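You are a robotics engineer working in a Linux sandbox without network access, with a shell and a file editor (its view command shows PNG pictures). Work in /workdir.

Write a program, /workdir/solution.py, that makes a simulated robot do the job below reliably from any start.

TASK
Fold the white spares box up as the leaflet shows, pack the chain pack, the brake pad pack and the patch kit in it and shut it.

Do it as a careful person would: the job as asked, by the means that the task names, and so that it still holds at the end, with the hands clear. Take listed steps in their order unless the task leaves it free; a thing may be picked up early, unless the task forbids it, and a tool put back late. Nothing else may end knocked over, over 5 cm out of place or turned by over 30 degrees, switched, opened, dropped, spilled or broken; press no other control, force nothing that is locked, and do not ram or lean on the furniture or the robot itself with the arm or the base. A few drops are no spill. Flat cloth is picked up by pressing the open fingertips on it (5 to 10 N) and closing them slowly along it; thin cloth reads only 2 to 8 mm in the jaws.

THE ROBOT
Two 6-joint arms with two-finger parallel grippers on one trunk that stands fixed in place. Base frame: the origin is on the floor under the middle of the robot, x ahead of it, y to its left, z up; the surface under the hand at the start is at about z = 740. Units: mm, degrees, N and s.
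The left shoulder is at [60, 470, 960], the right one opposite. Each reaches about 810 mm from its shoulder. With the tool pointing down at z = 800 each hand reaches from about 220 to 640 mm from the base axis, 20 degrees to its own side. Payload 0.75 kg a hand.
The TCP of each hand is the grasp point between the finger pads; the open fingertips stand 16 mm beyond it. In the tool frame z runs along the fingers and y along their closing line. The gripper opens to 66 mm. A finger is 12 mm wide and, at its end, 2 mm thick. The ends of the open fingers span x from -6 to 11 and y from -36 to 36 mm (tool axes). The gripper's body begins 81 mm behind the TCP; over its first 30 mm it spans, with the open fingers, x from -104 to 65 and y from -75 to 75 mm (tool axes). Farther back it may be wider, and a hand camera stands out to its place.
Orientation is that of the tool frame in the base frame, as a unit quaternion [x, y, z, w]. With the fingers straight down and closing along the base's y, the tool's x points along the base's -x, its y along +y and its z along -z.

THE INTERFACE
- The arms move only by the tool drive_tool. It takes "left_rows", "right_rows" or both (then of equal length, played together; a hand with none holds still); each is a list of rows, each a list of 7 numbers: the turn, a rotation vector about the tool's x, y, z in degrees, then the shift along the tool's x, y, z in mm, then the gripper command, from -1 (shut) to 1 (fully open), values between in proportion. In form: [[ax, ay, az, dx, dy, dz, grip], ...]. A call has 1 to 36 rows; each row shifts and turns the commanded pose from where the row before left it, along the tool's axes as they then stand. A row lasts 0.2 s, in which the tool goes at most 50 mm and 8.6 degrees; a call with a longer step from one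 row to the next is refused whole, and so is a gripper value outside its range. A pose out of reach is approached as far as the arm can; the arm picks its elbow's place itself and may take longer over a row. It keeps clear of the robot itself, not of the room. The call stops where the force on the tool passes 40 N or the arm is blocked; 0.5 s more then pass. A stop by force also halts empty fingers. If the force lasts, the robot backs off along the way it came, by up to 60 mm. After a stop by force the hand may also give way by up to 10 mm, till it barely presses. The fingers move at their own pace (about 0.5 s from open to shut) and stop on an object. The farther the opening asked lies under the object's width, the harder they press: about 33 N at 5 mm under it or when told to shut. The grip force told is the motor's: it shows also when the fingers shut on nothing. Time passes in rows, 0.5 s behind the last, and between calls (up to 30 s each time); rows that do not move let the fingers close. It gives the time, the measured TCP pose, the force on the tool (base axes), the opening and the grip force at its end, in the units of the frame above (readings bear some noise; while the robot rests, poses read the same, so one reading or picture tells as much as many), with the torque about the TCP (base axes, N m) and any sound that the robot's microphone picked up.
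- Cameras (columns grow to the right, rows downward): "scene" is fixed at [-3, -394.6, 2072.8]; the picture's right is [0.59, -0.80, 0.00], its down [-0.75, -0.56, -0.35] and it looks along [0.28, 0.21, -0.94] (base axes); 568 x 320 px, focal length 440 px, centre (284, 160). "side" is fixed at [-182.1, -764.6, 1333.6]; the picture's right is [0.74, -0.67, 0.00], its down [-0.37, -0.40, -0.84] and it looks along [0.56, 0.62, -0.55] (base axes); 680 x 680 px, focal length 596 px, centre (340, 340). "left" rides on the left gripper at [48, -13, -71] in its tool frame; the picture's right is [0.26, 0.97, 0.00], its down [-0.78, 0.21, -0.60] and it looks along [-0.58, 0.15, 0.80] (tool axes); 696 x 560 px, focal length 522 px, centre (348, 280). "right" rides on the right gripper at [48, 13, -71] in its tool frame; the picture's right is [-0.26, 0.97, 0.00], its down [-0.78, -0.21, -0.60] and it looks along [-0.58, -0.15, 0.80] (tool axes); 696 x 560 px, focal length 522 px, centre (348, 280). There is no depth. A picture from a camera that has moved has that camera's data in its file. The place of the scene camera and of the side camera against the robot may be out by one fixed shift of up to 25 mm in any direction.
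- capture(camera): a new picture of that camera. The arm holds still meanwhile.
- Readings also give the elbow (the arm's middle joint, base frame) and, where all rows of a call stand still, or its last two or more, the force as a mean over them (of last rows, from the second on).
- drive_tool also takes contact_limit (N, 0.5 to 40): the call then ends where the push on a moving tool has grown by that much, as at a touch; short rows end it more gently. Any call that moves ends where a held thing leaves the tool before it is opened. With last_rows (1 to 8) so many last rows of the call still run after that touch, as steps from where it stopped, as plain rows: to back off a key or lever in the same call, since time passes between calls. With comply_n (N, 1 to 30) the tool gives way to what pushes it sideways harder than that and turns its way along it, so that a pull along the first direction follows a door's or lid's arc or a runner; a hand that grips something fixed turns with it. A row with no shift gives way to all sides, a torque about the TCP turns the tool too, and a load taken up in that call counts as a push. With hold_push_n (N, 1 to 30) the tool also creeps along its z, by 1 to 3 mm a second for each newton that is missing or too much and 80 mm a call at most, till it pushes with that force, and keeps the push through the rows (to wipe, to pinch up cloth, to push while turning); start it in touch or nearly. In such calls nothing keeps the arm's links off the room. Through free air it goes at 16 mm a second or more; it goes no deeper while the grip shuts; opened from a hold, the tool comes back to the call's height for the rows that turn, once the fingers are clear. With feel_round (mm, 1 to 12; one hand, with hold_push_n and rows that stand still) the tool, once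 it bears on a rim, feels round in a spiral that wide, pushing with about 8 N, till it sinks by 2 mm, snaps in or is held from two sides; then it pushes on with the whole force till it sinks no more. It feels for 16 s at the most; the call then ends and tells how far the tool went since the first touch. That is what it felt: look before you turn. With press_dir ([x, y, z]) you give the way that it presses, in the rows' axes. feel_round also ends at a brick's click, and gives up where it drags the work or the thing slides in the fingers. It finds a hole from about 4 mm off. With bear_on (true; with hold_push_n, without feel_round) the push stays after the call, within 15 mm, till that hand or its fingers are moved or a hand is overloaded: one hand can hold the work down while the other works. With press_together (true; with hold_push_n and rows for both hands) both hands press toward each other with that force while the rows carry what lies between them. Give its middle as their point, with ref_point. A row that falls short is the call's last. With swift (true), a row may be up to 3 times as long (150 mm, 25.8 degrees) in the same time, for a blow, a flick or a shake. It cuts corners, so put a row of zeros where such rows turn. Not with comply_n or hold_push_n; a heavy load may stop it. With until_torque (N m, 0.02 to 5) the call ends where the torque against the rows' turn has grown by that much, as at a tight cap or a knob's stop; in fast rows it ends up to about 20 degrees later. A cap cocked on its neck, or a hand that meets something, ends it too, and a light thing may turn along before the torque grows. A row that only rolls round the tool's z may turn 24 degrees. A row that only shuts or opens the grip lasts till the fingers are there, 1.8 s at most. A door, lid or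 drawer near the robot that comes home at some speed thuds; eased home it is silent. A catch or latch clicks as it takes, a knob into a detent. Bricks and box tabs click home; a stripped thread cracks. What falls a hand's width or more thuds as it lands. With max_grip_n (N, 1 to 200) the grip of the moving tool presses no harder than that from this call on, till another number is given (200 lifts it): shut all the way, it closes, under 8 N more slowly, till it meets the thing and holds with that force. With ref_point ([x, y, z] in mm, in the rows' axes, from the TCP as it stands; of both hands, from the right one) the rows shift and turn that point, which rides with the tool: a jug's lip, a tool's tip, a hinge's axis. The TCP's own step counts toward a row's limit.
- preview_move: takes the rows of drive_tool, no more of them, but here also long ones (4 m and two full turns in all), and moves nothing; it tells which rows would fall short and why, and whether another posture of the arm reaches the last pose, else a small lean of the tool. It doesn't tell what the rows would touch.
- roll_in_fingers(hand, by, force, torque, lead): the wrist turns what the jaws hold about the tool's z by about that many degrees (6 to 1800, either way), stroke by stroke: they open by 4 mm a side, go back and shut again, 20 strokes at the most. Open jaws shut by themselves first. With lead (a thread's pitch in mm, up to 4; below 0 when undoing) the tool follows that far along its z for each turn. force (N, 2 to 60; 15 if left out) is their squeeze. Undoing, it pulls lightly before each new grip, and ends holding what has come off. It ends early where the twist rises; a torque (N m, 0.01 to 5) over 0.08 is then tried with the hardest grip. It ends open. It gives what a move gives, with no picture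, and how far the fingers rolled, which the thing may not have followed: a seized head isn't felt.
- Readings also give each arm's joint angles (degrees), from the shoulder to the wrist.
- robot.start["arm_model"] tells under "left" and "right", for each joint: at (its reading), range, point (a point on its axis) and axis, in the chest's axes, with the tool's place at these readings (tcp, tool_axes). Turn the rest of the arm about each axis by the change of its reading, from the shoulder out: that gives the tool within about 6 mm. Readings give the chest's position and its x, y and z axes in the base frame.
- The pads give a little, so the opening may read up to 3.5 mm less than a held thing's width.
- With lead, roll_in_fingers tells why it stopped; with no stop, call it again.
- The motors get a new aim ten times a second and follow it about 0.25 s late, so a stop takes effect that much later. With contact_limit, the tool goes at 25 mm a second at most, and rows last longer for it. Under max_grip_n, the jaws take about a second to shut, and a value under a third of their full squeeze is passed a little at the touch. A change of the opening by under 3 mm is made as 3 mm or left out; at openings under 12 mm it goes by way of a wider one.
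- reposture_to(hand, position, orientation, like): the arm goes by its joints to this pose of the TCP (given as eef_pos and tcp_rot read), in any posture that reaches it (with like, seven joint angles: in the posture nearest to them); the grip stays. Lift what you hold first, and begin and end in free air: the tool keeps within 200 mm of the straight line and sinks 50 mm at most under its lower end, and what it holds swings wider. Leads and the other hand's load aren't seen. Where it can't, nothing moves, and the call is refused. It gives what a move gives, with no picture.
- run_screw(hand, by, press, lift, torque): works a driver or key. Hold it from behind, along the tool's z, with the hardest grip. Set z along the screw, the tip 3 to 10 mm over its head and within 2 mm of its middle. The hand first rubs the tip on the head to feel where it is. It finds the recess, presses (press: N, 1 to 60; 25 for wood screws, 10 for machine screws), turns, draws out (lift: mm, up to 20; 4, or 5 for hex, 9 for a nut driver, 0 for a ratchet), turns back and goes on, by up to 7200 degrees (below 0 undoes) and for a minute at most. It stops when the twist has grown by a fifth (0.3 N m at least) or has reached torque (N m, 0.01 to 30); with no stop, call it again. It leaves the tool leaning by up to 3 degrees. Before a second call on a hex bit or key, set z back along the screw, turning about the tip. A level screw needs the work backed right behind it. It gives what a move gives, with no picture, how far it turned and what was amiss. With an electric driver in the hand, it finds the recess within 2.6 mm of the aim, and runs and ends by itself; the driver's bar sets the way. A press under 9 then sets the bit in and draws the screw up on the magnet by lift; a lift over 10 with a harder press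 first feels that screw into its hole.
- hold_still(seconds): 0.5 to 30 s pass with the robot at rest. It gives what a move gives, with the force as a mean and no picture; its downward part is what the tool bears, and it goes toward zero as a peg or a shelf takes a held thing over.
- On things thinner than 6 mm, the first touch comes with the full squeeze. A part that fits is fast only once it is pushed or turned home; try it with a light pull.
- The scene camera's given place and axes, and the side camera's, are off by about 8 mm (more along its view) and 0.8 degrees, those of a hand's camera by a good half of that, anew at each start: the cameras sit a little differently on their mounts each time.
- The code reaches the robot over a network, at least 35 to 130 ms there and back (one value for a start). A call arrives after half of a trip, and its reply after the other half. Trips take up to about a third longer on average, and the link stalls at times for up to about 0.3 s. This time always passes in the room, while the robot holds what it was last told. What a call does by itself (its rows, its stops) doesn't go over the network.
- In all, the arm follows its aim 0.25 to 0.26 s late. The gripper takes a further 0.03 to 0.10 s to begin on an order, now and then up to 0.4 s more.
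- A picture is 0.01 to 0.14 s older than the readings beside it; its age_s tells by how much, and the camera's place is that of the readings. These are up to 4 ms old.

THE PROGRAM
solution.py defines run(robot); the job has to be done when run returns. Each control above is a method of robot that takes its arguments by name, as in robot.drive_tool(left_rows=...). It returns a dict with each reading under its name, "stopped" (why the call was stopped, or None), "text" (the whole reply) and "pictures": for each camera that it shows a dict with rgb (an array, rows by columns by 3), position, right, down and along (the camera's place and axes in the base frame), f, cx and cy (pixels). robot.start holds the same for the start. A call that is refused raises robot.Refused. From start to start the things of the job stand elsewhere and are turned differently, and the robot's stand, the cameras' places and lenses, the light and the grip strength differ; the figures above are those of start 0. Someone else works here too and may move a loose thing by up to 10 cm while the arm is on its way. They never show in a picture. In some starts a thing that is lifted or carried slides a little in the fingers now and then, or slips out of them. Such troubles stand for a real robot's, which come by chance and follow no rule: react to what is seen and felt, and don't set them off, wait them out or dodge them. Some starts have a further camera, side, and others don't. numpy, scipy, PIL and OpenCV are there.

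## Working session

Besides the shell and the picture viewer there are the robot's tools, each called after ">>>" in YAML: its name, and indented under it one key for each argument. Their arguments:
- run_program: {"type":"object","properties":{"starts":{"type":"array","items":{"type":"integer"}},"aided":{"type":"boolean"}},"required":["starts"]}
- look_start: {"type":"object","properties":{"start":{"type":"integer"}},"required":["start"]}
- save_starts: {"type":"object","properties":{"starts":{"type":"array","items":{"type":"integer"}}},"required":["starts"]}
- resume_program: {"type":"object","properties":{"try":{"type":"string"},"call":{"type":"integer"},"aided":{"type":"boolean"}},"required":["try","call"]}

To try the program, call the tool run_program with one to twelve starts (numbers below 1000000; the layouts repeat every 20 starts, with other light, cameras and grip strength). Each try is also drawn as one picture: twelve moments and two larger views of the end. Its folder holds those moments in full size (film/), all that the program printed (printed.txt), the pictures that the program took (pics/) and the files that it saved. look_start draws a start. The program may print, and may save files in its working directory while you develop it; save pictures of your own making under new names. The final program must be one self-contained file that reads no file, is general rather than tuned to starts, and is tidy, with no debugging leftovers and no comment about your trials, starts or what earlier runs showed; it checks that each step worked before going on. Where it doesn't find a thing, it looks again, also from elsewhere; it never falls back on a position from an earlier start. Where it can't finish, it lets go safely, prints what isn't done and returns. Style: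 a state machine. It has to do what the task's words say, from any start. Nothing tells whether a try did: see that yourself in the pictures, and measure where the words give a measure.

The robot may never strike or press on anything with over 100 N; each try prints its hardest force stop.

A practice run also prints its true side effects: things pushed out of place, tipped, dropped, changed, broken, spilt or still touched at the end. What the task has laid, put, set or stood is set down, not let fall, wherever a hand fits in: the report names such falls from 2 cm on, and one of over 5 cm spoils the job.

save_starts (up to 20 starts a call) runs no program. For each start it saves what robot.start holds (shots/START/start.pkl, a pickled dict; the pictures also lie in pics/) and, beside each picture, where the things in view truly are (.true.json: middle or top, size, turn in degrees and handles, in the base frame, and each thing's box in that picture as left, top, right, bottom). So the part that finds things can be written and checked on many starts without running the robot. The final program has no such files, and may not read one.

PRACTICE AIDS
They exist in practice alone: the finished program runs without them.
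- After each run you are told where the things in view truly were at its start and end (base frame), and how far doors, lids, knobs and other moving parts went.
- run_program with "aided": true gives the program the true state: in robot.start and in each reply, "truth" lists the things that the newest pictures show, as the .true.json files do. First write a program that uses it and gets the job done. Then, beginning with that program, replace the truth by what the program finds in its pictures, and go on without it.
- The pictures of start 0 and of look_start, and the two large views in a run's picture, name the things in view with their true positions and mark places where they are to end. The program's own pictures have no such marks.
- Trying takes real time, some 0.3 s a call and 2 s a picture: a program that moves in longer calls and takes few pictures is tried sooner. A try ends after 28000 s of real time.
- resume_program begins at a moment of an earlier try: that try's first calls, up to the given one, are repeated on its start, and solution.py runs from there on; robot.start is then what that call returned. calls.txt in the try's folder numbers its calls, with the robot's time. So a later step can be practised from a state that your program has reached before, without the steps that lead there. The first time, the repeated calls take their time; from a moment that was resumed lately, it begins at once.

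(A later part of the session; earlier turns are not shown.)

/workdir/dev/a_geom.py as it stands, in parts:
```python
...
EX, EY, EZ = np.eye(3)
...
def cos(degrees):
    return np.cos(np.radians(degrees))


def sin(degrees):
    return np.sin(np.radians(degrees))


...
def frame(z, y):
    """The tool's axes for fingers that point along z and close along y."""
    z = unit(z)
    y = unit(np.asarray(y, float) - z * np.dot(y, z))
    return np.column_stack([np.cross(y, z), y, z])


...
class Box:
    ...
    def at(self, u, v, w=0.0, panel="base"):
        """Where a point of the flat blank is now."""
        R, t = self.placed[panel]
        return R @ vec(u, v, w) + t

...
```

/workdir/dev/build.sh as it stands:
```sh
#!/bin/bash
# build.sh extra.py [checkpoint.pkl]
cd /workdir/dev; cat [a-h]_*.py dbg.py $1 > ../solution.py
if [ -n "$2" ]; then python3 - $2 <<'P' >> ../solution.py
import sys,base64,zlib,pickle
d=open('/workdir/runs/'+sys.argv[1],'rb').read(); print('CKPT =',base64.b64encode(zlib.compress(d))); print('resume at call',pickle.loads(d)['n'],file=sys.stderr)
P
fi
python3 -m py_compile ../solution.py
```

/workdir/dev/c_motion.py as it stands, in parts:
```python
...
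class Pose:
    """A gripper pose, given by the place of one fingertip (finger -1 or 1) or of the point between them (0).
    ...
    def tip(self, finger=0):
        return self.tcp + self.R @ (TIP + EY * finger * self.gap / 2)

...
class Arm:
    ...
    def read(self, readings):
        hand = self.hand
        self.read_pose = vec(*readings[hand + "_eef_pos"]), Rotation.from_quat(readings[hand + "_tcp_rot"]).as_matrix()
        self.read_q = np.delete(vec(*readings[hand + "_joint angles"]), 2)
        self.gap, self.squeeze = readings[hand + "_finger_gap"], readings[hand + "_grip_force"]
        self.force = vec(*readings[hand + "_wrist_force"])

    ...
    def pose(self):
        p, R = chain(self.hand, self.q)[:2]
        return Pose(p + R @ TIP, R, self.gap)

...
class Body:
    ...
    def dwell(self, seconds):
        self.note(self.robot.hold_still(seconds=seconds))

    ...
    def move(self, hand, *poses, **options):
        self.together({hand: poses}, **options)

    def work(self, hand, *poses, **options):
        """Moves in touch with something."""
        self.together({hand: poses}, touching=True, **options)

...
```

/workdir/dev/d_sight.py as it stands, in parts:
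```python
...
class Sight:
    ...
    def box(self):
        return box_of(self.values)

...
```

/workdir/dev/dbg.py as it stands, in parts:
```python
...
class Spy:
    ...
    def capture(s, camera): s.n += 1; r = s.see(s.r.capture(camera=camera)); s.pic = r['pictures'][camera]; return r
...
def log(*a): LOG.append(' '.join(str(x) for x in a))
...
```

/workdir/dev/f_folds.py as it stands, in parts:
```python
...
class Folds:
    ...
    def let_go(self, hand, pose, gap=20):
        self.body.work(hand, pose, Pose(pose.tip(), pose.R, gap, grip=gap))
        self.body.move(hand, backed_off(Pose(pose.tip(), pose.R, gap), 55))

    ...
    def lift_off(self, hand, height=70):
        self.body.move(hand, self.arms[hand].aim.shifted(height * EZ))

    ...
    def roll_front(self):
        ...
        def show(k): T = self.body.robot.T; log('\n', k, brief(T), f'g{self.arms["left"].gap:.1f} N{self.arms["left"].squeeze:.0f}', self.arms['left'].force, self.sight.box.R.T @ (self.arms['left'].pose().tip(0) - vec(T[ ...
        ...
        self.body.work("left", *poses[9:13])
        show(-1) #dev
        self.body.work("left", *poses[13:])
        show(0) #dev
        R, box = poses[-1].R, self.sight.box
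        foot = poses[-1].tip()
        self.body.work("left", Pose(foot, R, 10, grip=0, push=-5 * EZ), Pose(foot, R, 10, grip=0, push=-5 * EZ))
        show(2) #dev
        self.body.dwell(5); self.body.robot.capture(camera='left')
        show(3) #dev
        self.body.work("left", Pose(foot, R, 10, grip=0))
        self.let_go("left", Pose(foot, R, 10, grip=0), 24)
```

>>> resume_program:
  try: "041_start0"
  call: 215
  aided: true

```text
start 0: the program ran to its end; ended at 605 s after 16 calls; force stops 0; side effects: none; picture: runs/044_start0/film.png
truly, at the start (base frame, mm): white spares box middle [374.0, -262.0, 741.0], turned -176.0 degrees; chain pack middle [496.0, 101.0, 759.0], turned -104.0 degrees; white spares box inside top [374.0, -264.0, 743.0], turned -176.0 degrees; brake pad pack middle [411.0, 125.0, 758.0], turned -108.0 degrees; patch kit middle [329.0, 148.0, 758.0], turned -111.0 degrees; spares board middle [411.0, 125.0, 744.0], turned -106.0 degrees; white spares box front wall middle [367.0, -154.0, 741.0], turned to -0.0 degrees (shut 90.0, open 0.0); white spares box left side middle [497.0, -254.0, 741.0], turned to 0.0 degrees (shut 90.0, open 0.0); white spares box back wall middle [381.0, -370.0, 741.0], turned to -0.0 degrees (shut 90.0, open 0.0); white spares box right side middle [251.0, -271.0, 741.0], turned to 0.0 degrees (shut 90.0, open 0.0); white spares box wall top middle [365.0, -124.0, 741.0], turned to -0.0 degrees (shut 90.0, open 0.0); white spares box inner wall middle [363.0, -95.0, 741.0], turned to -0.0 degrees (shut 90.0, open 0.0); white spares box left front ear middle [489.0, -146.0, 741.0], turned to -0.0 degrees (shut 90.0, open 0.0); white spares box left back ear middle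 [504.0, -361.0, 741.0], turned to 0.0 degrees (shut 90.0, open 0.0); white spares box right front ear middle [244.0, -163.0, 741.0], turned to -0.0 degrees (shut 90.0, open 0.0); white spares box right back ear middle [259.0, -378.0, 741.0], turned to 0.0 degrees (shut 90.0, open 0.0)
truly, at the end (base frame, mm): white spares box middle [346.0, -145.0, 742.0], turned 177.0 degrees; chain pack middle [496.0, 101.0, 759.0], turned -104.0 degrees; white spares box inside top [346.0, -147.0, 743.0], turned 177.0 degrees; brake pad pack middle [411.0, 125.0, 758.0], turned -108.0 degrees; patch kit middle [329.0, 148.0, 758.0], turned -111.0 degrees; white spares box right back ear middle [272.0, -221.0, 771.0], turned to 88.5 degrees (shut 90.0, open 0.0); white spares box left back ear middle [412.0, -227.0, 771.0], turned to 88.5 degrees (shut 90.0, open 0.0); white spares box right side middle [246.0, -140.0, 768.0], turned to 83.5 degrees (shut 90.0, open 0.0); white spares box back wall middle [341.0, -253.0, 742.0], turned to 0.0 degrees (shut 90.0, open 0.0); white spares box inner wall middle [350.0, -55.0, 796.0], turned to 86.2 degrees (shut 90.0, open 0.0); white spares box left side middle [445.0, -149.0, 768.0], turned to 84.6 degrees (shut 90.0, open 0.0); white spares box right front ear middle [279.0, -62.0, 771.0], turned to 86.1 degrees (shut 90.0, open 0.0); white spares box front wall middle [350.0, -47.0, 762.0], turned to 51.8 degrees (shut 90.0, open 0.0); white spares box wall top middle [351.0, -30.0, 787.0], turned to 27.9 degrees (shut 90.0, open 0.0); white spares box lid middle [336.0, -356.0, 742.0], turned to -0.0 degrees (shut 90.0, open 0.0); white spares box left lid wing middle [448.0, -364.0, 742.0], turned to 0.3 degrees (shut 90.0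, open 0.0)
truly, parts that move: white spares box front wall turns from 90 (shut) to 0 (open) degrees: -0 at the start, -0 to 90.5 on the way, 51.8 at the end; white spares box left side turns from 90 (shut) to 0 (open) degrees: 0 at the start, 0 to 87.8 on the way, 84.6 at the end; white spares box back wall turns from 90 (shut) to 0 (open) degrees: -0 at the start, -0 to -0 on the way, 0 at the end; white spares box right side turns from 90 (shut) to 0 (open) degrees: 0 at the start, 0 to 87.8 on the way, 83.5 at the end; white spares box wall top turns from 90 (shut) to 0 (open) degrees: -0 at the start, -0 to 58.9 on the way, 27.9 at the end; white spares box inner wall turns from 90 (shut) to 0 (open) degrees: -0 at the start, -0 to 122.5 on the way, 86.2 at the end; white spares box left front ear turns from 90 (shut) to 0 (open) degrees: -0 at the start, -0 to 90 on the way, 87 at the end; white spares box left back ear turns from 90 (shut) to 0 (open) degrees: 0 at the start, 0 to 88.5 on the way, 88.5 at the end
[107 -20 1 -10 ] 
 -1 x=347 y=-143 yaw=-3 front=83 FS=82 NS=82 rim=3 inner=93 FFE=88 FBE=88 NFE=88 NBE=88 g66.1 N0 [-3.   9.9  1. ] [-18.8  62.6  57.4]  
 -1 x=347 y=-143 yaw=-3 front=90 FS=82 NS=82 rim=4 inner=111 FFE=90 FBE=88 NFE=90 NBE=88 g41.3 N1 [-2.7  7.7  3. ] [-16.8  65.1  38.2]  
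 0 x=347 y=-143 yaw=-3 front=90 FS=85 NS=85 rim=28 inner=117 FFE=90 FBE=88 NFE=90 NBE=88 g25.5 N29 [-1.6  7.4 20.2] [-15.9  70.1  32.7]  
 2 x=347 y=-143 yaw=-3 front=90 FS=86 NS=86 rim=35 inner=122 FFE=90 FBE=88 NFE=90 NBE=88 g18.2 N26 [-3.5 12.8 21.3] [-15.6  73.6  31.5]  
 3 x=348 y=-143 yaw=-3 front=90 FS=88 NS=88 rim=59 inner=121 FFE=90 FBE=88 NFE=90 NBE=88 g8.0 N29 [-7.  16.9 20.5] [-16.2  78.1  26.5] 
== rolled @231 t=605 x=346 y=-145 yaw=-3 front=52 FS=85 NS=84 rim=28 inner=86 FFE=87 FBE=88 NFE=86 NBE=88
```

```bash
cd /workdir/dev; python3 - <<'E'
s=open('f_folds.py').read()
a=s.index('''        self.body.dwell(5); self.body.robot.capture(camera='left')''')
s=s[:a]+'''        self.body.dwell(3); self.body.robot.capture(camera='left')
        show(3) #dev
        self.body.work("left", Pose(foot, R, 10, grip=0), max_grip_n=10)
        self.lift_off("right", 85)
        show(4) #dev
        ridge = self.arms["left"].pose().tip()
        top = box.at(66, (ridge - box.origin) @ box.v - 1, 60)
        axes = frame(box.v * sin(12) - EZ * cos(12), box.u)
        self.body.move("right", Pose(top + 25 * EZ - 40 * box.v, axes, 0), Pose(top + 12 * EZ, axes, 0, pace=10))
        for force in (10, 20, 28):
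            self.body.work("right", Pose(top, axes, 0, push=-force * EZ, pace=5))
            self.body.dwell(2); self.body.robot.capture(camera='right')
            show(force); log(self.arms['right'].force, self.arms['right'].pose().tip() - top) #dev
        self.body.work("left", Pose(foot, R, 10, grip=0), max_grip_n=200)
        self.body.dwell(2); self.body.robot.capture(camera='side')
        show(5) #dev
        self.body.work("left", Pose(foot, R, 10, grip=18))
        self.body.dwell(2); self.body.robot.capture(camera='right')
        show(6) #dev
        self.let_go("left", Pose(foot, R, 18, grip=18), 24)
        self.body.work("right", Pose(top, axes, 0))
'''
open('f_folds.py','w').write(s)
E
./build.sh y1.py 041_start0/ck_front.pkl
```

```text
resume at call 215
```

>>> resume_program:
  try: "041_start0"
  call: 215
  aided: true

```text
start 0: the program ran to its end; ended at 598 s after 13 calls; force stops 0; side effects: spares box front is still touched; spares box inner is still touched; picture: runs/045_start0/film.png
truly, at the start (base frame, mm): white spares box middle [374.0, -262.0, 741.0], turned -176.0 degrees; chain pack middle [496.0, 101.0, 759.0], turned -104.0 degrees; white spares box inside top [374.0, -264.0, 743.0], turned -176.0 degrees; brake pad pack middle [411.0, 125.0, 758.0], turned -108.0 degrees; patch kit middle [329.0, 148.0, 758.0], turned -111.0 degrees; spares board middle [411.0, 125.0, 744.0], turned -106.0 degrees; white spares box front wall middle [367.0, -154.0, 741.0], turned to -0.0 degrees (shut 90.0, open 0.0); white spares box left side middle [497.0, -254.0, 741.0], turned to 0.0 degrees (shut 90.0, open 0.0); white spares box back wall middle [381.0, -370.0, 741.0], turned to -0.0 degrees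 (shut 90.0, open 0.0); white spares box right side middle [251.0, -271.0, 741.0], turned to 0.0 degrees (shut 90.0, open 0.0); white spares box wall top middle [365.0, -124.0, 741.0], turned to -0.0 degrees (shut 90.0, open 0.0); white spares box inner wall middle [363.0, -95.0, 741.0], turned to -0.0 degrees (shut 90.0, open 0.0); white spares box left front ear middle [489.0, -146.0, 741.0], turned to -0.0 degrees (shut 90.0, open 0.0); white spares box left back ear middle [504.0, -361.0, 741.0], turned to 0.0 degrees (shut 90.0, open 0.0); white spares box right front ear middle [244.0, -163.0, 741.0], turned to -0.0 degrees (shut 90.0, open 0.0); white spares box right back ear middle [259.0, -378.0, 741.0], turned to 0.0 degrees (shut 90.0, open 0.0)
truly, at the end (base frame, mm): white spares box middle [348.0, -148.0, 744.0], turned 177.0 degrees; chain pack middle [496.0, 101.0, 759.0], turned -104.0 degrees; white spares box inside top [348.0, -150.0, 746.0], turned 177.0 degrees; brake pad pack middle [411.0, 125.0, 758.0], turned -108.0 degrees; patch kit middle [329.0, 148.0, 758.0], turned -111.0 degrees; white spares box inner wall middle [352.0, -72.0, 772.0], turned to 119.9 degrees (shut 90.0, open 0.0); white spares box front wall middle [352.0, -66.0, 768.0], turned to 90.5 degrees (shut 90.0, open 0.0); white spares box wall top middle [352.0, -68.0, 796.0], turned to 59.6 degrees (shut 90.0, open 0.0); white spares box right front ear middle [284.0, -66.0, 769.0], turned to 90.0 degrees (shut 90.0, open 0.0); white spares box left front ear middle [420.0, -72.0, 769.0], turned to 90.0 degrees (shut 90.0, open 0.0); white spares box left side middle [446.0, -152.0, 771.0], turned to 87.8 degrees (shut 90.0, open 0.0); white spares box right side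 middle [251.0, -143.0, 771.0], turned to 87.8 degrees (shut 90.0, open 0.0); white spares box left back ear middle [413.0, -229.0, 775.0], turned to 88.5 degrees (shut 90.0, open 0.0); white spares box back wall middle [344.0, -256.0, 747.0], turned to -1.4 degrees (shut 90.0, open 0.0); spares board middle [411.0, 125.0, 744.0], turned -106.0 degrees; white spares box left lid wing middle [451.0, -368.0, 748.0], turned to 0.3 degrees (shut 90.0, open 0.0)
truly, parts that move: white spares box front wall turns from 90 (shut) to 0 (open) degrees: -0 at the start, -0 to 90.6 on the way, 90.5 at the end; white spares box left side turns from 90 (shut) to 0 (open) degrees: 0 at the start, 0 to 87.8 on the way, 87.8 at the end; white spares box back wall turns from 90 (shut) to 0 (open) degrees: -0 at the start, -1.4 to -0 on the way, -1.4 at the end; white spares box right side turns from 90 (shut) to 0 (open) degrees: 0 at the start, 0 to 87.8 on the way, 87.8 at the end; white spares box wall top turns from 90 (shut) to 0 (open) degrees: -0 at the start, -0 to 59.6 on the way, 59.6 at the end; white spares box inner wall turns from 90 (shut) to 0 (open) degrees: -0 at the start, -0 to 122 on the way, 119.9 at the end; white spares box left front ear turns from 90 (shut) to 0 (open) degrees: -0 at the start, -0 to 90 on the way, 90 at the end; white spares box left back ear turns from 90 (shut) to 0 (open) degrees: 0 at the start, 0 to 88.5 on the way, 88.5 at the end
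a pose is out of reach
[107 -20 1 -10 ] 
 -1 x=347 y=-143 yaw=-3 front=82 FS=82 NS=82 rim=3 inner=93 FFE=88 FBE=88 NFE=88 NBE=88 g66.1 N0 [-2.9 10.   0.3] [-18.5  63.1  56.8]  
 -1 x=347 y=-143 yaw=-3 front=89 FS=82 NS=82 rim=4 inner=111 FFE=89 FBE=88 NFE=89 NBE=88 g41.3 N1 [-2.8  8.   3.3] [-16.8  65.1  38.9]  
 0 x=347 y=-143 yaw=-3 front=90 FS=85 NS=85 rim=28 inner=117 FFE=90 FBE=88 NFE=90 NBE=88 g25.2 N28 [-1.5  8.  18.3] [-15.3  70.7  32.5]  
 2 x=347 y=-143 yaw=-3 front=90 FS=86 NS=86 rim=33 inner=119 FFE=90 FBE=88 NFE=90 NBE=88 g21.3 N28 [-3.8  7.9 20.7] [-15.8  71.8  33. ]  
 3 x=348 y=-143 yaw=-3 front=91 FS=88 NS=88 rim=57 inner=122 FFE=90 FBE=88 NFE=90 NBE=88 g8.4 N21 [-4.5 14.5 20.6] [-15.7  77.9  28.1]  
 4 x=347 y=-148 yaw=-3 front=90 FS=88 NS=88 rim=59 inner=121 FFE=90 FBE=88 NFE=90 NBE=88 g8.4 N21 [-2.   6.5 11.6] [-15.   79.   26.7]
```

```bash
cd /workdir/dev; ls -la; wc -l *.py
```

```text
total 256
drwxr-xr-x 2 agent agent  4096 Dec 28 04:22 .
drwxr-xr-x 9 agent agent  4096 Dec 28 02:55 ..
-rw-r--r-- 1 agent agent  8587 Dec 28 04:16 a_geom.py
-rw-r--r-- 1 agent agent 15412 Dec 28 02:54 b_vision.py
-rw-r--r-- 1 agent agent  1666 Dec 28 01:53 base0.py
-rwxr-xr-x 1 agent agent   401 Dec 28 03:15 build.sh
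-rw-r--r-- 1 agent agent 10781 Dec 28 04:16 c_motion.py
-rw-r--r-- 1 agent agent   674 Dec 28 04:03 crops.py
-rw-r--r-- 1 agent agent  4286 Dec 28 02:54 d_sight.py
-rw-r--r-- 1 agent agent  6401 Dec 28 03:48 dbg.py
-rw-r--r-- 1 agent agent  1102 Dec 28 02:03 e1.py
-rw-r--r-- 1 agent agent  1309 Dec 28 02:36 e2.py
-rw-r--r-- 1 agent agent  1279 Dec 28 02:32 e3.py
-rw-r--r-- 1 agent agent  1481 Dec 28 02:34 e4.py
-rw-r--r-- 1 agent agent  1290 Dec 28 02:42 e5.py
-rw-r--r-- 1 agent agent  1459 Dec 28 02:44 e6.py
-rw-r--r-- 1 agent agent  1351 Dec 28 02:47 e7.py
-rw-r--r-- 1 agent agent  4297 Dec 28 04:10 e_hinge.py
-rw-r--r-- 1 agent agent 15591 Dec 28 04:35 f_folds.py
-rw-r--r-- 1 agent agent  4786 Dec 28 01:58 fitblank.py
-rw-r--r-- 1 agent agent  3260 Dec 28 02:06 fitfinger.py
-rw-r--r-- 1 agent agent  1939 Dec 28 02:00 kin.py
-rw-r--r-- 1 agent agent  4580 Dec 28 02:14 lib1.py
-rw-r--r-- 1 agent agent   646 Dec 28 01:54 mont.py
-rw-r--r-- 1 agent agent  1588 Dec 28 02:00 p_arm.py
-rw-r--r-- 1 agent agent   870 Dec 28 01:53 p_look.py
-rw-r--r-- 1 agent agent  1875 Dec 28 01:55 p_look2.py
-rw-r--r-- 1 agent agent  1771 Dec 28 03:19 replay.py
-rw-r--r-- 1 agent agent   190 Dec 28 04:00 s1.py
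-rw-r--r-- 1 agent agent   971 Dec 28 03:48 s2.py
-rw-r--r-- 1 agent agent  1832 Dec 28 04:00 scan.py
-rw-r--r-- 1 agent agent  1038 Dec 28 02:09 t_err.py
-rw-r--r-- 1 agent agent  2093 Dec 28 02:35 t_err2.py
-rw-r--r-- 1 agent agent  1588 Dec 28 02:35 t_err3.py
-rw-r--r-- 1 agent agent   986 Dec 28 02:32 t_kp.py
-rw-r--r-- 1 agent agent   434 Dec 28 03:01 t_kp2.py
-rw-r--r-- 1 agent agent  1095 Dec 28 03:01 t_kp3.py
-rw-r--r-- 1 agent agent  1508 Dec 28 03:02 t_lag.py
-rw-r--r-- 1 agent agent   838 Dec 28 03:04 t_lag2.py
-rw-r--r-- 1 agent agent   876 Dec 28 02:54 t_start.py
-rw-r--r-- 1 agent agent   902 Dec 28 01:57 util.py
-rw-r--r-- 1 agent agent  2592 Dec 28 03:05 x1.py
-rw-r--r-- 1 agent agent  1289 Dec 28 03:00 x2.py
-rw-r--r-- 1 agent agent  2104 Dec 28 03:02 x3.py
-rw-r--r-- 1 agent agent  1585 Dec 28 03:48 y0.py
-rw-r--r-- 1 agent agent  1915 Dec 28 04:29 y1.py
-rw-r--r-- 1 agent agent  5973 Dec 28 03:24 y2.py
   217 a_geom.py
   292 b_vision.py
    36 base0.py
   222 c_motion.py
     9 crops.py
    98 d_sight.py
    98 dbg.py
    20 e1.py
    22 e2.py
    23 e3.py
    19 e4.py
    23 e5.py
    27 e6.py
    22 e7.py
    91 e_hinge.py
   257 f_folds.py
    79 fitblank.py
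    53 fitfinger.py
    32 kin.py
    79 lib1.py
    13 mont.py
    25 p_arm.py
    21 p_look.py
    29 p_look2.py
    26 replay.py
     2 s1.py
    13 s2.py
    33 scan.py
    14 t_err.py
    30 t_err2.py
    23 t_err3.py
    17 t_kp.py
     7 t_kp2.py
    16 t_kp3.py
    21 t_lag.py
    13 t_lag2.py
    13 t_start.py
    17 util.py
    38 x1.py
    19 x2.py
    33 x3.py
    31 y0.py
    40 y1.py
    89 y2.py
  2302 total
```

```bash
cd /workdir/dev; cat a_geom.py; cat c_motion.py
```

```text
"""Folds a roll-end mailer box from its flat blank, packs three spares in it and shuts it."""
import copy
import re

import cv2
import numpy as np
from scipy.ndimage import map_coordinates
from scipy.spatial.transform import Rotation


# ---------------------------------------------------------------- geometry

def vec(*values):
    return np.array(values, float)


EX, EY, EZ = np.eye(3)
BENCH = 740.0


def unit(v):
    v = np.asarray(v, float)
    return v / np.maximum(np.linalg.norm(v, axis=-1, keepdims=True), 1e-9)


def cos(degrees):
    return np.cos(np.radians(degrees))


def sin(degrees):
    return np.sin(np.radians(degrees))


def wrap(degrees):
    return (degrees + 180) % 360 - 180


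def rot(axis, degrees):
    x, y, z = axis
    k = np.array([[0, -z, y], [z, 0, -x], [-y, x, 0]])
    return np.eye(3) + sin(degrees) * k + (1 - cos(degrees)) * k @ k


def from_rotvec(v):
    return rot(unit(v), np.linalg.norm(v))


def to_rotvec(R):
    return Rotation.from_matrix(R).as_rotvec(degrees=True)


def frame(z, y):
    """The tool's axes for fingers that point along z and close along y."""
    z = unit(z)
    y = unit(np.asarray(y, float) - z * np.dot(y, z))
    return np.column_stack([np.cross(y, z), y, z])


DOWN = frame(-EZ, EY)


# ---------------------------------------------------------------- the arms

HANDS = ("left", "right")
MIRROR = {"left": -1, "right": 1}
SHOULDER = {"left": vec(60, 470, 960), "right": vec(60, -470, 960)}
UPPER_ARM, FOREARM, HAND = vec(59.55, 0, 300), 300.0, 199.75
FLANGE_TO_TOOL = np.array([[0, 0, 1], [0, 1, 0], [-1, 0, 0]], float)
JOINT_MIN, JOINT_MAX = vec(-175, -104, 2, -175, -105, -175), vec(175, 70, 178, 175, 126, 175)
TIP = vec(2.5, 0, 16.6)
FULL_GAP = 66.0


def chain(hand, q):
    """The tool's pose, and a point and the axis of each joint."""
    s = MIRROR[hand]
    waist = rot(EZ, s * q[0])
    upper = waist @ rot(EY, q[1])
    fore = upper @ rot(EY, q[2] - 90)
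    rolled = fore @ rot(EX, s * q[3])
    bent = rolled @ rot(EY, q[4])
    elbow = SHOULDER[hand] + upper @ UPPER_ARM
    wrist = elbow + fore[:, 0] * FOREARM
    points = np.array([SHOULDER[hand], SHOULDER[hand], elbow, wrist, wrist, wrist])
    axes = np.array([s * EZ, waist[:, 1], waist[:, 1], s * fore[:, 0], rolled[:, 1], s * bent[:, 0]])
    return wrist + bent[:, 0] * HAND, bent @ rot(EX, s * q[5]) @ FLANGE_TO_TOOL, points, axes


def joints_for(hand, p, R, near=None):
    """The joint angles for a tool pose, with the wrist turned like `near` if given; None out of reach."""
    s = MIRROR[hand]
    flange = R @ FLANGE_TO_TOOL.T
    d = p - flange[:, 0] * HAND - SHOULDER[hand]
    out, reach, upper = np.hypot(d[0], d[1]), np.linalg.norm(d), np.linalg.norm(UPPER_ARM)
    c = (upper ** 2 + reach ** 2 - FOREARM ** 2) / (2 * upper * reach)
    if abs(c) > 1:
        return None
    rise = np.arctan2(d[2], out) + np.arccos(c)
    waist = np.degrees(np.arctan2(d[1], d[0]))
    shoulder = np.degrees(np.arctan2(UPPER_ARM[2], UPPER_ARM[0]) - rise)
    pitch = -np.degrees(np.arctan2(d[2] - upper * np.sin(rise), out - upper * np.cos(rise)))
    M = (rot(EZ, waist) @ rot(EY, pitch)).T @ flange
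    roll, bend, spin = np.degrees([np.arctan2(M[1, 0], -M[2, 0]), np.arccos(np.clip(M[0, 0], -1, 1)),
                                   np.arctan2(M[0, 1], M[0, 2])])
    arm = (s * waist, shoulder, pitch + 90 - shoulder)
    postures = (vec(*arm, s * roll, bend, s * spin), vec(*arm, wrap(s * roll + 180), -bend, wrap(s * spin + 180)))
    q = postures[0] if near is None else min(postures, key=lambda c: abs(wrap(c[3] - near[3])))
    return q if (q >= JOINT_MIN).all() and (q <= JOINT_MAX).all() else None


def jacobian(hand, q):
    """The TCP's shift (mm) and the tool's turn (degrees) for a degree of each joint."""
    p, _, points, axes = chain(hand, q)
    return np.vstack([np.radians(np.cross(axes, p - points)).T, axes.T])


def cuboid(xs, ys, zs):
    return np.array([(x, y, z) for x in xs for y in ys for z in zs], float)


def gripper_parts(hand, gap):
    """Convex parts of a gripper as corner points in its tool frame."""
    tip = cuboid((-2.3, 7.4), (0, 1.6), (16.6,))
    waist = cuboid((-20, 18), (4.7, 22.5), (-32,))
    heel = cuboid((-25, 28), (6, 28), (-42, -73))
    parts = [(np.vstack(ends) + (0, gap / 2, 0)) * (1, side, 1)
             for side in (-1, 1) for ends in ((tip, waist), (waist, heel))]
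    return parts + [cuboid((-26, 22), (-77, 77), (-73, -101)),
                    cuboid((22, 65), MIRROR[hand] * vec(1, 25), (-66, -92)),
                    cuboid((-105, -30), (-25, 25), (-88, -132)),
                    cuboid((-32, 28), (-28, 28), (-101, -225))]


def arm_parts(hand, q):
    """Convex parts of an arm behind its gripper, in the base frame."""
    _, _, points, _ = chain(hand, q)
    ball = np.vstack([np.eye(3), -np.eye(3), cuboid(*[(-0.6, 0.6)] * 3)])
    foot = SHOULDER[hand] - 120 * EZ
    links = ((foot, points[1], 95), (points[1], points[2], 75), (points[2], points[3], 52))
    return [np.vstack([a + radius * ball, b + radius * ball]) for a, b, radius in links]


# ---------------------------------------------------------------- the box
# Box frame: origin under the middle of the base, u across, v toward the rolled front wall, w up.

CARD = 3.0
HALF_U, HALF_V, WALL, RIM = 96.5, 81.5, 53.3, 6.6
EAR_V, LID_U, LID_LENGTH = 78.2, 92.5, 153.5


def symmetric(half):
    return half + [(-u, v) for u, v in reversed(half)]


def make_panels():
    """name: (parent, a point on its crease, the crease's axis, outline in the flat blank)."""
    panels = {
        "base": (None, (0, 0), EX, symmetric([(96.5, -81.5), (96.5, 81.5)])),
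        "front": ("base", (0, 81.5), EX, symmetric([(97.8, 81.5), (97.8, 134.8)])),
        "rim": ("front", (0, 134.8), EX, symmetric([(94.3, 134.8), (94.3, 141.4)])),
        "inner": ("rim", (0, 141.4), EX, symmetric([(94.2, 141.4), (91.4, 193.5), (71, 193.5), (68, 196.4),
                                                    (38, 196.4), (35, 193.5)])),
        "back": ("base", (0, -81.5), -EX, symmetric([(96.5, -134.5), (96.5, -81.5)])),
        "lid": ("back", (0, -134.5), -EX, symmetric([(92.5, -288), (92.5, -134.5)])),
        "flap": ("lid", (0, -288), -EX, symmetric([(76, -334), (88.2, -288)]))}
    wing = [(92.5, -282.3), (137.7, -264.8), (137.7, -191), (125.5, -168), (114.4, -153), (101.4, -143), (92.5, -140)]
    side = [(96.5, -78.2), (150, -78.2), (150, 78.2), (96.5, 78.2)]
    ear = [(99, 78.2), (148.3, 78.2), (148.3, 118.8), (138.2, 139), (99, 139)]
    for name, s in (("far", 1), ("near", -1)):
        def mirrored(outline, t=1):
            return [(s * u, t * v) for u, v in outline][::s * t]
        panels[name + " side"] = ("base", (s * 96.5, 0), -s * EY, mirrored(side))
        panels[name + " front ear"] = (name + " side", (s * 124, 78.2), EX, mirrored(ear))
        panels[name + " back ear"] = (name + " side", (s * 124, -78.2), -EX, mirrored(ear, -1))
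        panels[name + " wing"] = ("lid", (s * 92.5, -211), -s * EY, mirrored(wing))
    return {name: (parent, vec(*point, CARD / 2), axis, np.array(outline, float))
            for name, (parent, point, axis, outline) in panels.items()}


PANELS = make_panels()
CREASES = [name for name in PANELS if name != "base"]
SLOTS = [np.array([(s * 53.3 + du, v) for du, v in ((-18.2, 73.3), (-18.2, 77.6), (18.2, 77.6), (18.2, 73.3))])
         for s in (-1, 1)]


class Box:
    """The box's pose and the angle of each crease."""
    POSE = ["x", "y", "z", "roll", "pitch", "yaw"]

    def __init__(self, **values):
        self.values = {**dict.fromkeys(self.POSE + CREASES, 0.0), "z": BENCH, **values}
        v = self.values
        self.origin = vec(v["x"], v["y"], v["z"])
        self.R = from_rotvec((v["roll"], v["pitch"], 0)) @ rot(EZ, v["yaw"])
        self.u, self.v = self.R[:, 0], self.R[:, 1]
        self.placed = {"base": (self.R, self.origin)}
        for name in CREASES:
            parent, point, axis, _ = PANELS[name]
            R, t = self.placed[parent]
            turn = rot(axis, v[name])
            self.placed[name] = (R @ turn, R @ (point - turn @ point) + t)

    def __getitem__(self, name):
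        return self.values[name]

    def but(self, changes):
        return Box(**{**self.values, **changes})

    def at(self, u, v, w=0.0, panel="base"):
        """Where a point of the flat blank is now."""
        R, t = self.placed[panel]
        return R @ vec(u, v, w) + t

    def crease(self, name):
        parent, point, axis, _ = PANELS[name]
        R, t = self.placed[parent]
        return R @ point + t, R @ axis


# ---------------------------------------------------------------- moving the arms

STIFFNESS = vec(1.6, 4.6, 3.9, 0.8, 1.1, 0.75)              # N m for a degree of each joint
LAG_BAND = vec(0.3, 0.63, 0.47, 0.18, 0.16, 0.3)            # degrees by which friction holds a joint back
STAND_X, STAND_TOP = 176.0, 848.0                           # the robot's own stand, with a margin
BOARD_Y, PACK_TOP = -15.0, 769.0                            # the packs lie to the left of this
NO_PUSH = np.zeros(3)
GRIPPER_BODY = {hand: np.vstack(gripper_parts(hand, 0)[4:]) for hand in HANDS}


class Setback(Exception):
    """A step went wrong in a way that a new look and a new try may mend."""


class Pose:
    """A gripper pose, given by the place of one fingertip (finger -1 or 1) or of the point between them (0).

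    `push` is the force that this point is to exert, `grip` the opening asked for where it isn't `gap`,
    and `pace` the millimetres of a row on the way here.
    """

    def __init__(self, tip, R, gap, finger=0, push=NO_PUSH, grip=None, pace=25.0):
        lever = R @ (TIP + EY * finger * gap / 2)
        self.tcp, self.R, self.gap, self.pace = tip - lever, R, gap, pace
        self.wrench = np.r_[push, np.cross(lever, push)]
        self.grip = gap if grip is None else grip
        self.sudden = grip is not None

    def tip(self, finger=0):
        return self.tcp + self.R @ (TIP + EY * finger * self.gap / 2)

    def shifted(self, shift, pace=25.0):
        return Pose(self.tip() + shift, self.R, self.gap, grip=self.grip if self.sudden else None, pace=pace)

    def rows_from(self, start):
        turn = np.linalg.norm(to_rotvec(start.R.T @ self.R))
        return max(1, int(np.ceil(max(np.linalg.norm(self.tcp - start.tcp) / self.pace, turn / min(self.pace / 2, 6.5),
                                      np.linalg.norm((self.wrench - start.wrench)[:3]) / 6) - 1e-6)))

    def steps_from(self, start, count):
        turn = to_rotvec(start.R.T @ self.R)
        for t in np.arange(1, count + 1) / count:
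            yield (start.tcp + (self.tcp - start.tcp) * t, start.R @ from_rotvec(turn * t),
                   start.wrench + (self.wrench - start.wrench) * t,
                   self.grip if self.sudden or start.sudden else start.grip + (self.grip - start.grip) * t)


def sag(hand, q):
    """The degrees by which each joint has to be asked for more, for the arm's own weight."""
    p, R, points, axes = chain(hand, q)
    weights = ((points[2], 4.9, 2), (points[3], 3.7, 3), (p - 115 * R[:, 2], 4.9, 6))
    return sum(w * (np.cross(at - points, EZ) * axes).sum(1) * (np.arange(6) < joints)
               for at, w, joints in weights) / 1000 / STIFFNESS


class Arm:
    """One arm: what it reads, where it truly is and what it has been told."""

    def __init__(self, hand, readings):
        self.hand = hand
        self.offset = np.zeros(6)
        self.read(readings)
        self.restart(self.read_pose)

    def read(self, readings):
        hand = self.hand
        self.read_pose = vec(*readings[hand + "_eef_pos"]), Rotation.from_quat(readings[hand + "_tcp_rot"]).as_matrix()
        self.read_q = np.delete(vec(*readings[hand + "_joint angles"]), 2)
        self.gap, self.squeeze = readings[hand + "_finger_gap"], readings[hand + "_grip_force"]
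        self.force = vec(*readings[hand + "_wrist_force"])

    def restart(self, told):
        self.told = told
        self.aim, self.lag, self.bias = self.pose(), np.zeros(6), np.zeros(6)

    @property
    def q(self):
        return self.read_q + self.offset

    def pose(self):
        p, R = chain(self.hand, self.q)[:2]
        return Pose(p + R @ TIP, R, self.gap)

    def recalibrate(self, offset):
        """Takes new joint offsets; the pose last aimed at moves with them, since the arm doesn't."""
        (p0, R0), (p1, R1) = (chain(self.hand, self.read_q + o)[:2] for o in (self.offset, offset))
        self.aim.tcp, self.aim.R = self.aim.tcp + p1 - p0, R1 @ R0.T @ self.aim.R
        self.offset = offset.copy()

    def follow(self, poses, q=None):
        """The joint angles along these poses, or None where the arm can't go through them."""
        path = []
        for start, end in zip(poses[:1] + poses, poses):
            count = 1 + int(np.linalg.norm(to_rotvec(start.R.T @ end.R)) / 6)
            for tcp, R, _, _ in end.steps_from(start, count):
                q = joints_for(self.hand, tcp, R, q)
                if q is None or (path and abs(q - path[-1]).max() > 45):
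                    return None
                parts = GRIPPER_BODY[self.hand] @ R.T + tcp
                floor = np.where(parts[:, 0] < STAND_X, STAND_TOP, np.where(parts[:, 1] > BOARD_Y, PACK_TOP + 6, BENCH + 4))
                if (parts[:, 2] < floor).any():
                    return None
                path.append(q)

    def strain(self, poses):
        """How awkward these poses are: the wrist's travel, its nearness to its limits and the arm's stretch."""
        path = self.follow(poses)
        if path is None:
            return np.inf
        return (abs(np.diff(path[:, 3:], axis=0)).sum() / 3 + 8 * max(0, 15 - abs(path[:, 4]).min())
                + 3 * max(0, abs(path[:, [3, 5]]).max() - 150) + 3 * max(0, 45 - path[:, 2].min()))

    def rows(self, steps):
        """Rows of drive_tool for these steps, allowing for the joints' offsets, friction and give."""
        q, lag, (p, R), rows = self.q, self.lag, self.told, []
        moved = np.zeros(6)
        for tcp, axes, wrench, grip in steps:
            goal = joints_for(self.hand, tcp, axes, q)
            if goal is None:
                raise Setback("a pose is out of reach")
            change = goal - q
            moved = np.where(change * moved > 0, moved, 0) + change
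            lag = np.clip(lag + 4 * change, -LAG_BAND, LAG_BAND)
            give = jacobian(self.hand, goal).T @ (wrench * np.repeat((np.degrees(1), 1), 3)) / 1000 / STIFFNESS
            q = goal
            told_q = goal - self.offset + sag(self.hand, goal) + self.bias + lag + give
            to_p, to_R = chain(self.hand, told_q)[:2]
            turn, shift = to_rotvec(R.T @ to_R), R.T @ (to_p - p)
            turn, shift = (a * min(1, most / max(np.linalg.norm(a), 1e-9)) for a, most in ((turn, 8.5), (shift, 49)))
            rows.append([float(a) for a in (*turn, *shift, np.clip(2 * grip / FULL_GAP - 1, -1, 1))])
            p, R = p + R @ shift, R @ from_rotvec(turn)
        return rows, ((p, R), told_q, lag, moved)

    def settle(self, plan, touching):
        """Notes what was told, and learns from where the arm came to rest in free air."""
        self.told, told_q, self.lag, moved = plan
        if not touching:
            lag = told_q - self.read_q - sag(self.hand, self.q) - self.bias
            surprise = np.where(abs(moved) > 1.0, 0.4 * (lag - self.lag), lag - lag.clip(-LAG_BAND, LAG_BAND))
            bias = np.clip(self.bias + surprise, -1.5, 1.5)
            self.lag, self.bias = np.clip(lag + self.bias - bias, -LAG_BAND, LAG_BAND), bias


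class Body:
    """Both arms, and the calls that move them."""

    def __init__(self, robot):
        self.robot = robot
        self.arms = {hand: Arm(hand, robot.start) for hand in HANDS}
        self.heard = ""

    def note(self, reply):
        for arm in self.arms.values():
            arm.read(reply)
        self.heard += " ".join(line for line in reply["text"].split("\n") if "sound" in line)

    def dwell(self, seconds):
        self.note(self.robot.hold_still(seconds=seconds))

    def anchor(self, hand):
        """Tells an arm in free air to go where it is, so that its command is known."""
        arm = self.arms[hand]
        p, R = chain(hand, arm.read_q + sag(hand, arm.q))[:2]
        self.note(self.robot.reposture_to(hand=hand, position=p.tolist(), like=np.insert(arm.read_q, 2, 0).tolist(),
                                          orientation=Rotation.from_matrix(R).as_quat().tolist()))
        arm.restart((p, R))

    def play(self, steps, aims, touching, options):
        """Runs the steps in calls of drive_tool. Card that springs out of the fingers ends a call but not the move."""
        while any(steps.values()):
            plans = {hand: self.arms[hand].rows(steps[hand][:36]) for hand in steps}
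            reply = self.robot.drive_tool(**{hand + "_rows": rows for hand, (rows, _) in plans.items()}, **options)
            self.note(reply)
            done = 36
            if reply["stopped"] or "out of reach" in reply["text"]:
                for hand in steps:
                    self.arms[hand].restart(self.arms[hand].read_pose)
                slip = re.search(r"row (\d+).*left the tool", reply["stopped"] or "")
                if not slip or not touching:
                    raise Setback(reply["stopped"] or "a pose is out of reach")
                done = int(slip[1])
                log('(slip)') #dev
            else:
                for hand, (_, plan) in plans.items():
                    self.arms[hand].settle(plan, touching)
            steps = {hand: rest[done:] for hand, rest in steps.items()}
        for hand, aim in aims.items():
            self.arms[hand].aim = copy.copy(aim)

    def together(self, paths, touching=False, **options):
        """Moves the hands straight from pose to pose, in step."""
        steps, aims = {hand: [] for hand in paths}, {hand: self.arms[hand].aim for hand in paths}
        for poses in zip(*paths.values()):
            count = max(pose.rows_from(aims[hand]) for hand, pose in zip(paths, poses))
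            for hand, pose in zip(paths, poses):
                steps[hand] += pose.steps_from(aims[hand], count)
                aims[hand] = pose
        self.play(steps, aims, touching, options)

    def move(self, hand, *poses, **options):
        self.together({hand: poses}, **options)

    def work(self, hand, *poses, **options):
        """Moves in touch with something."""
        self.together({hand: poses}, touching=True, **options)

    def travel(self, hand, pose, height):
        """Goes to a pose by way of a height, turning the joints evenly in between."""
        arm = self.arms[hand]
        start, end = (p.shifted(EZ * max(0, height - p.tip()[2]), 35) for p in (arm.aim, pose))
        q0, q1 = arm.follow([start], arm.q), arm.follow([end])
        if q0 is None or q1 is None:
            raise Setback("a pose is out of reach")
        way = [arm.aim, start]
        for t in np.linspace(0, 1, 2 + int(abs(q1 - q0).max() / 5))[1:]:
            p, R = chain(hand, (q0 + (q1 - q0) * t)[0])[:2]
            tip = p + R @ TIP
            way.append(Pose(np.r_[tip[:2], max(tip[2], height)], R, pose.gap, grip=pose.grip, pace=40))
        self.move(hand, *way[1:], pose)
```

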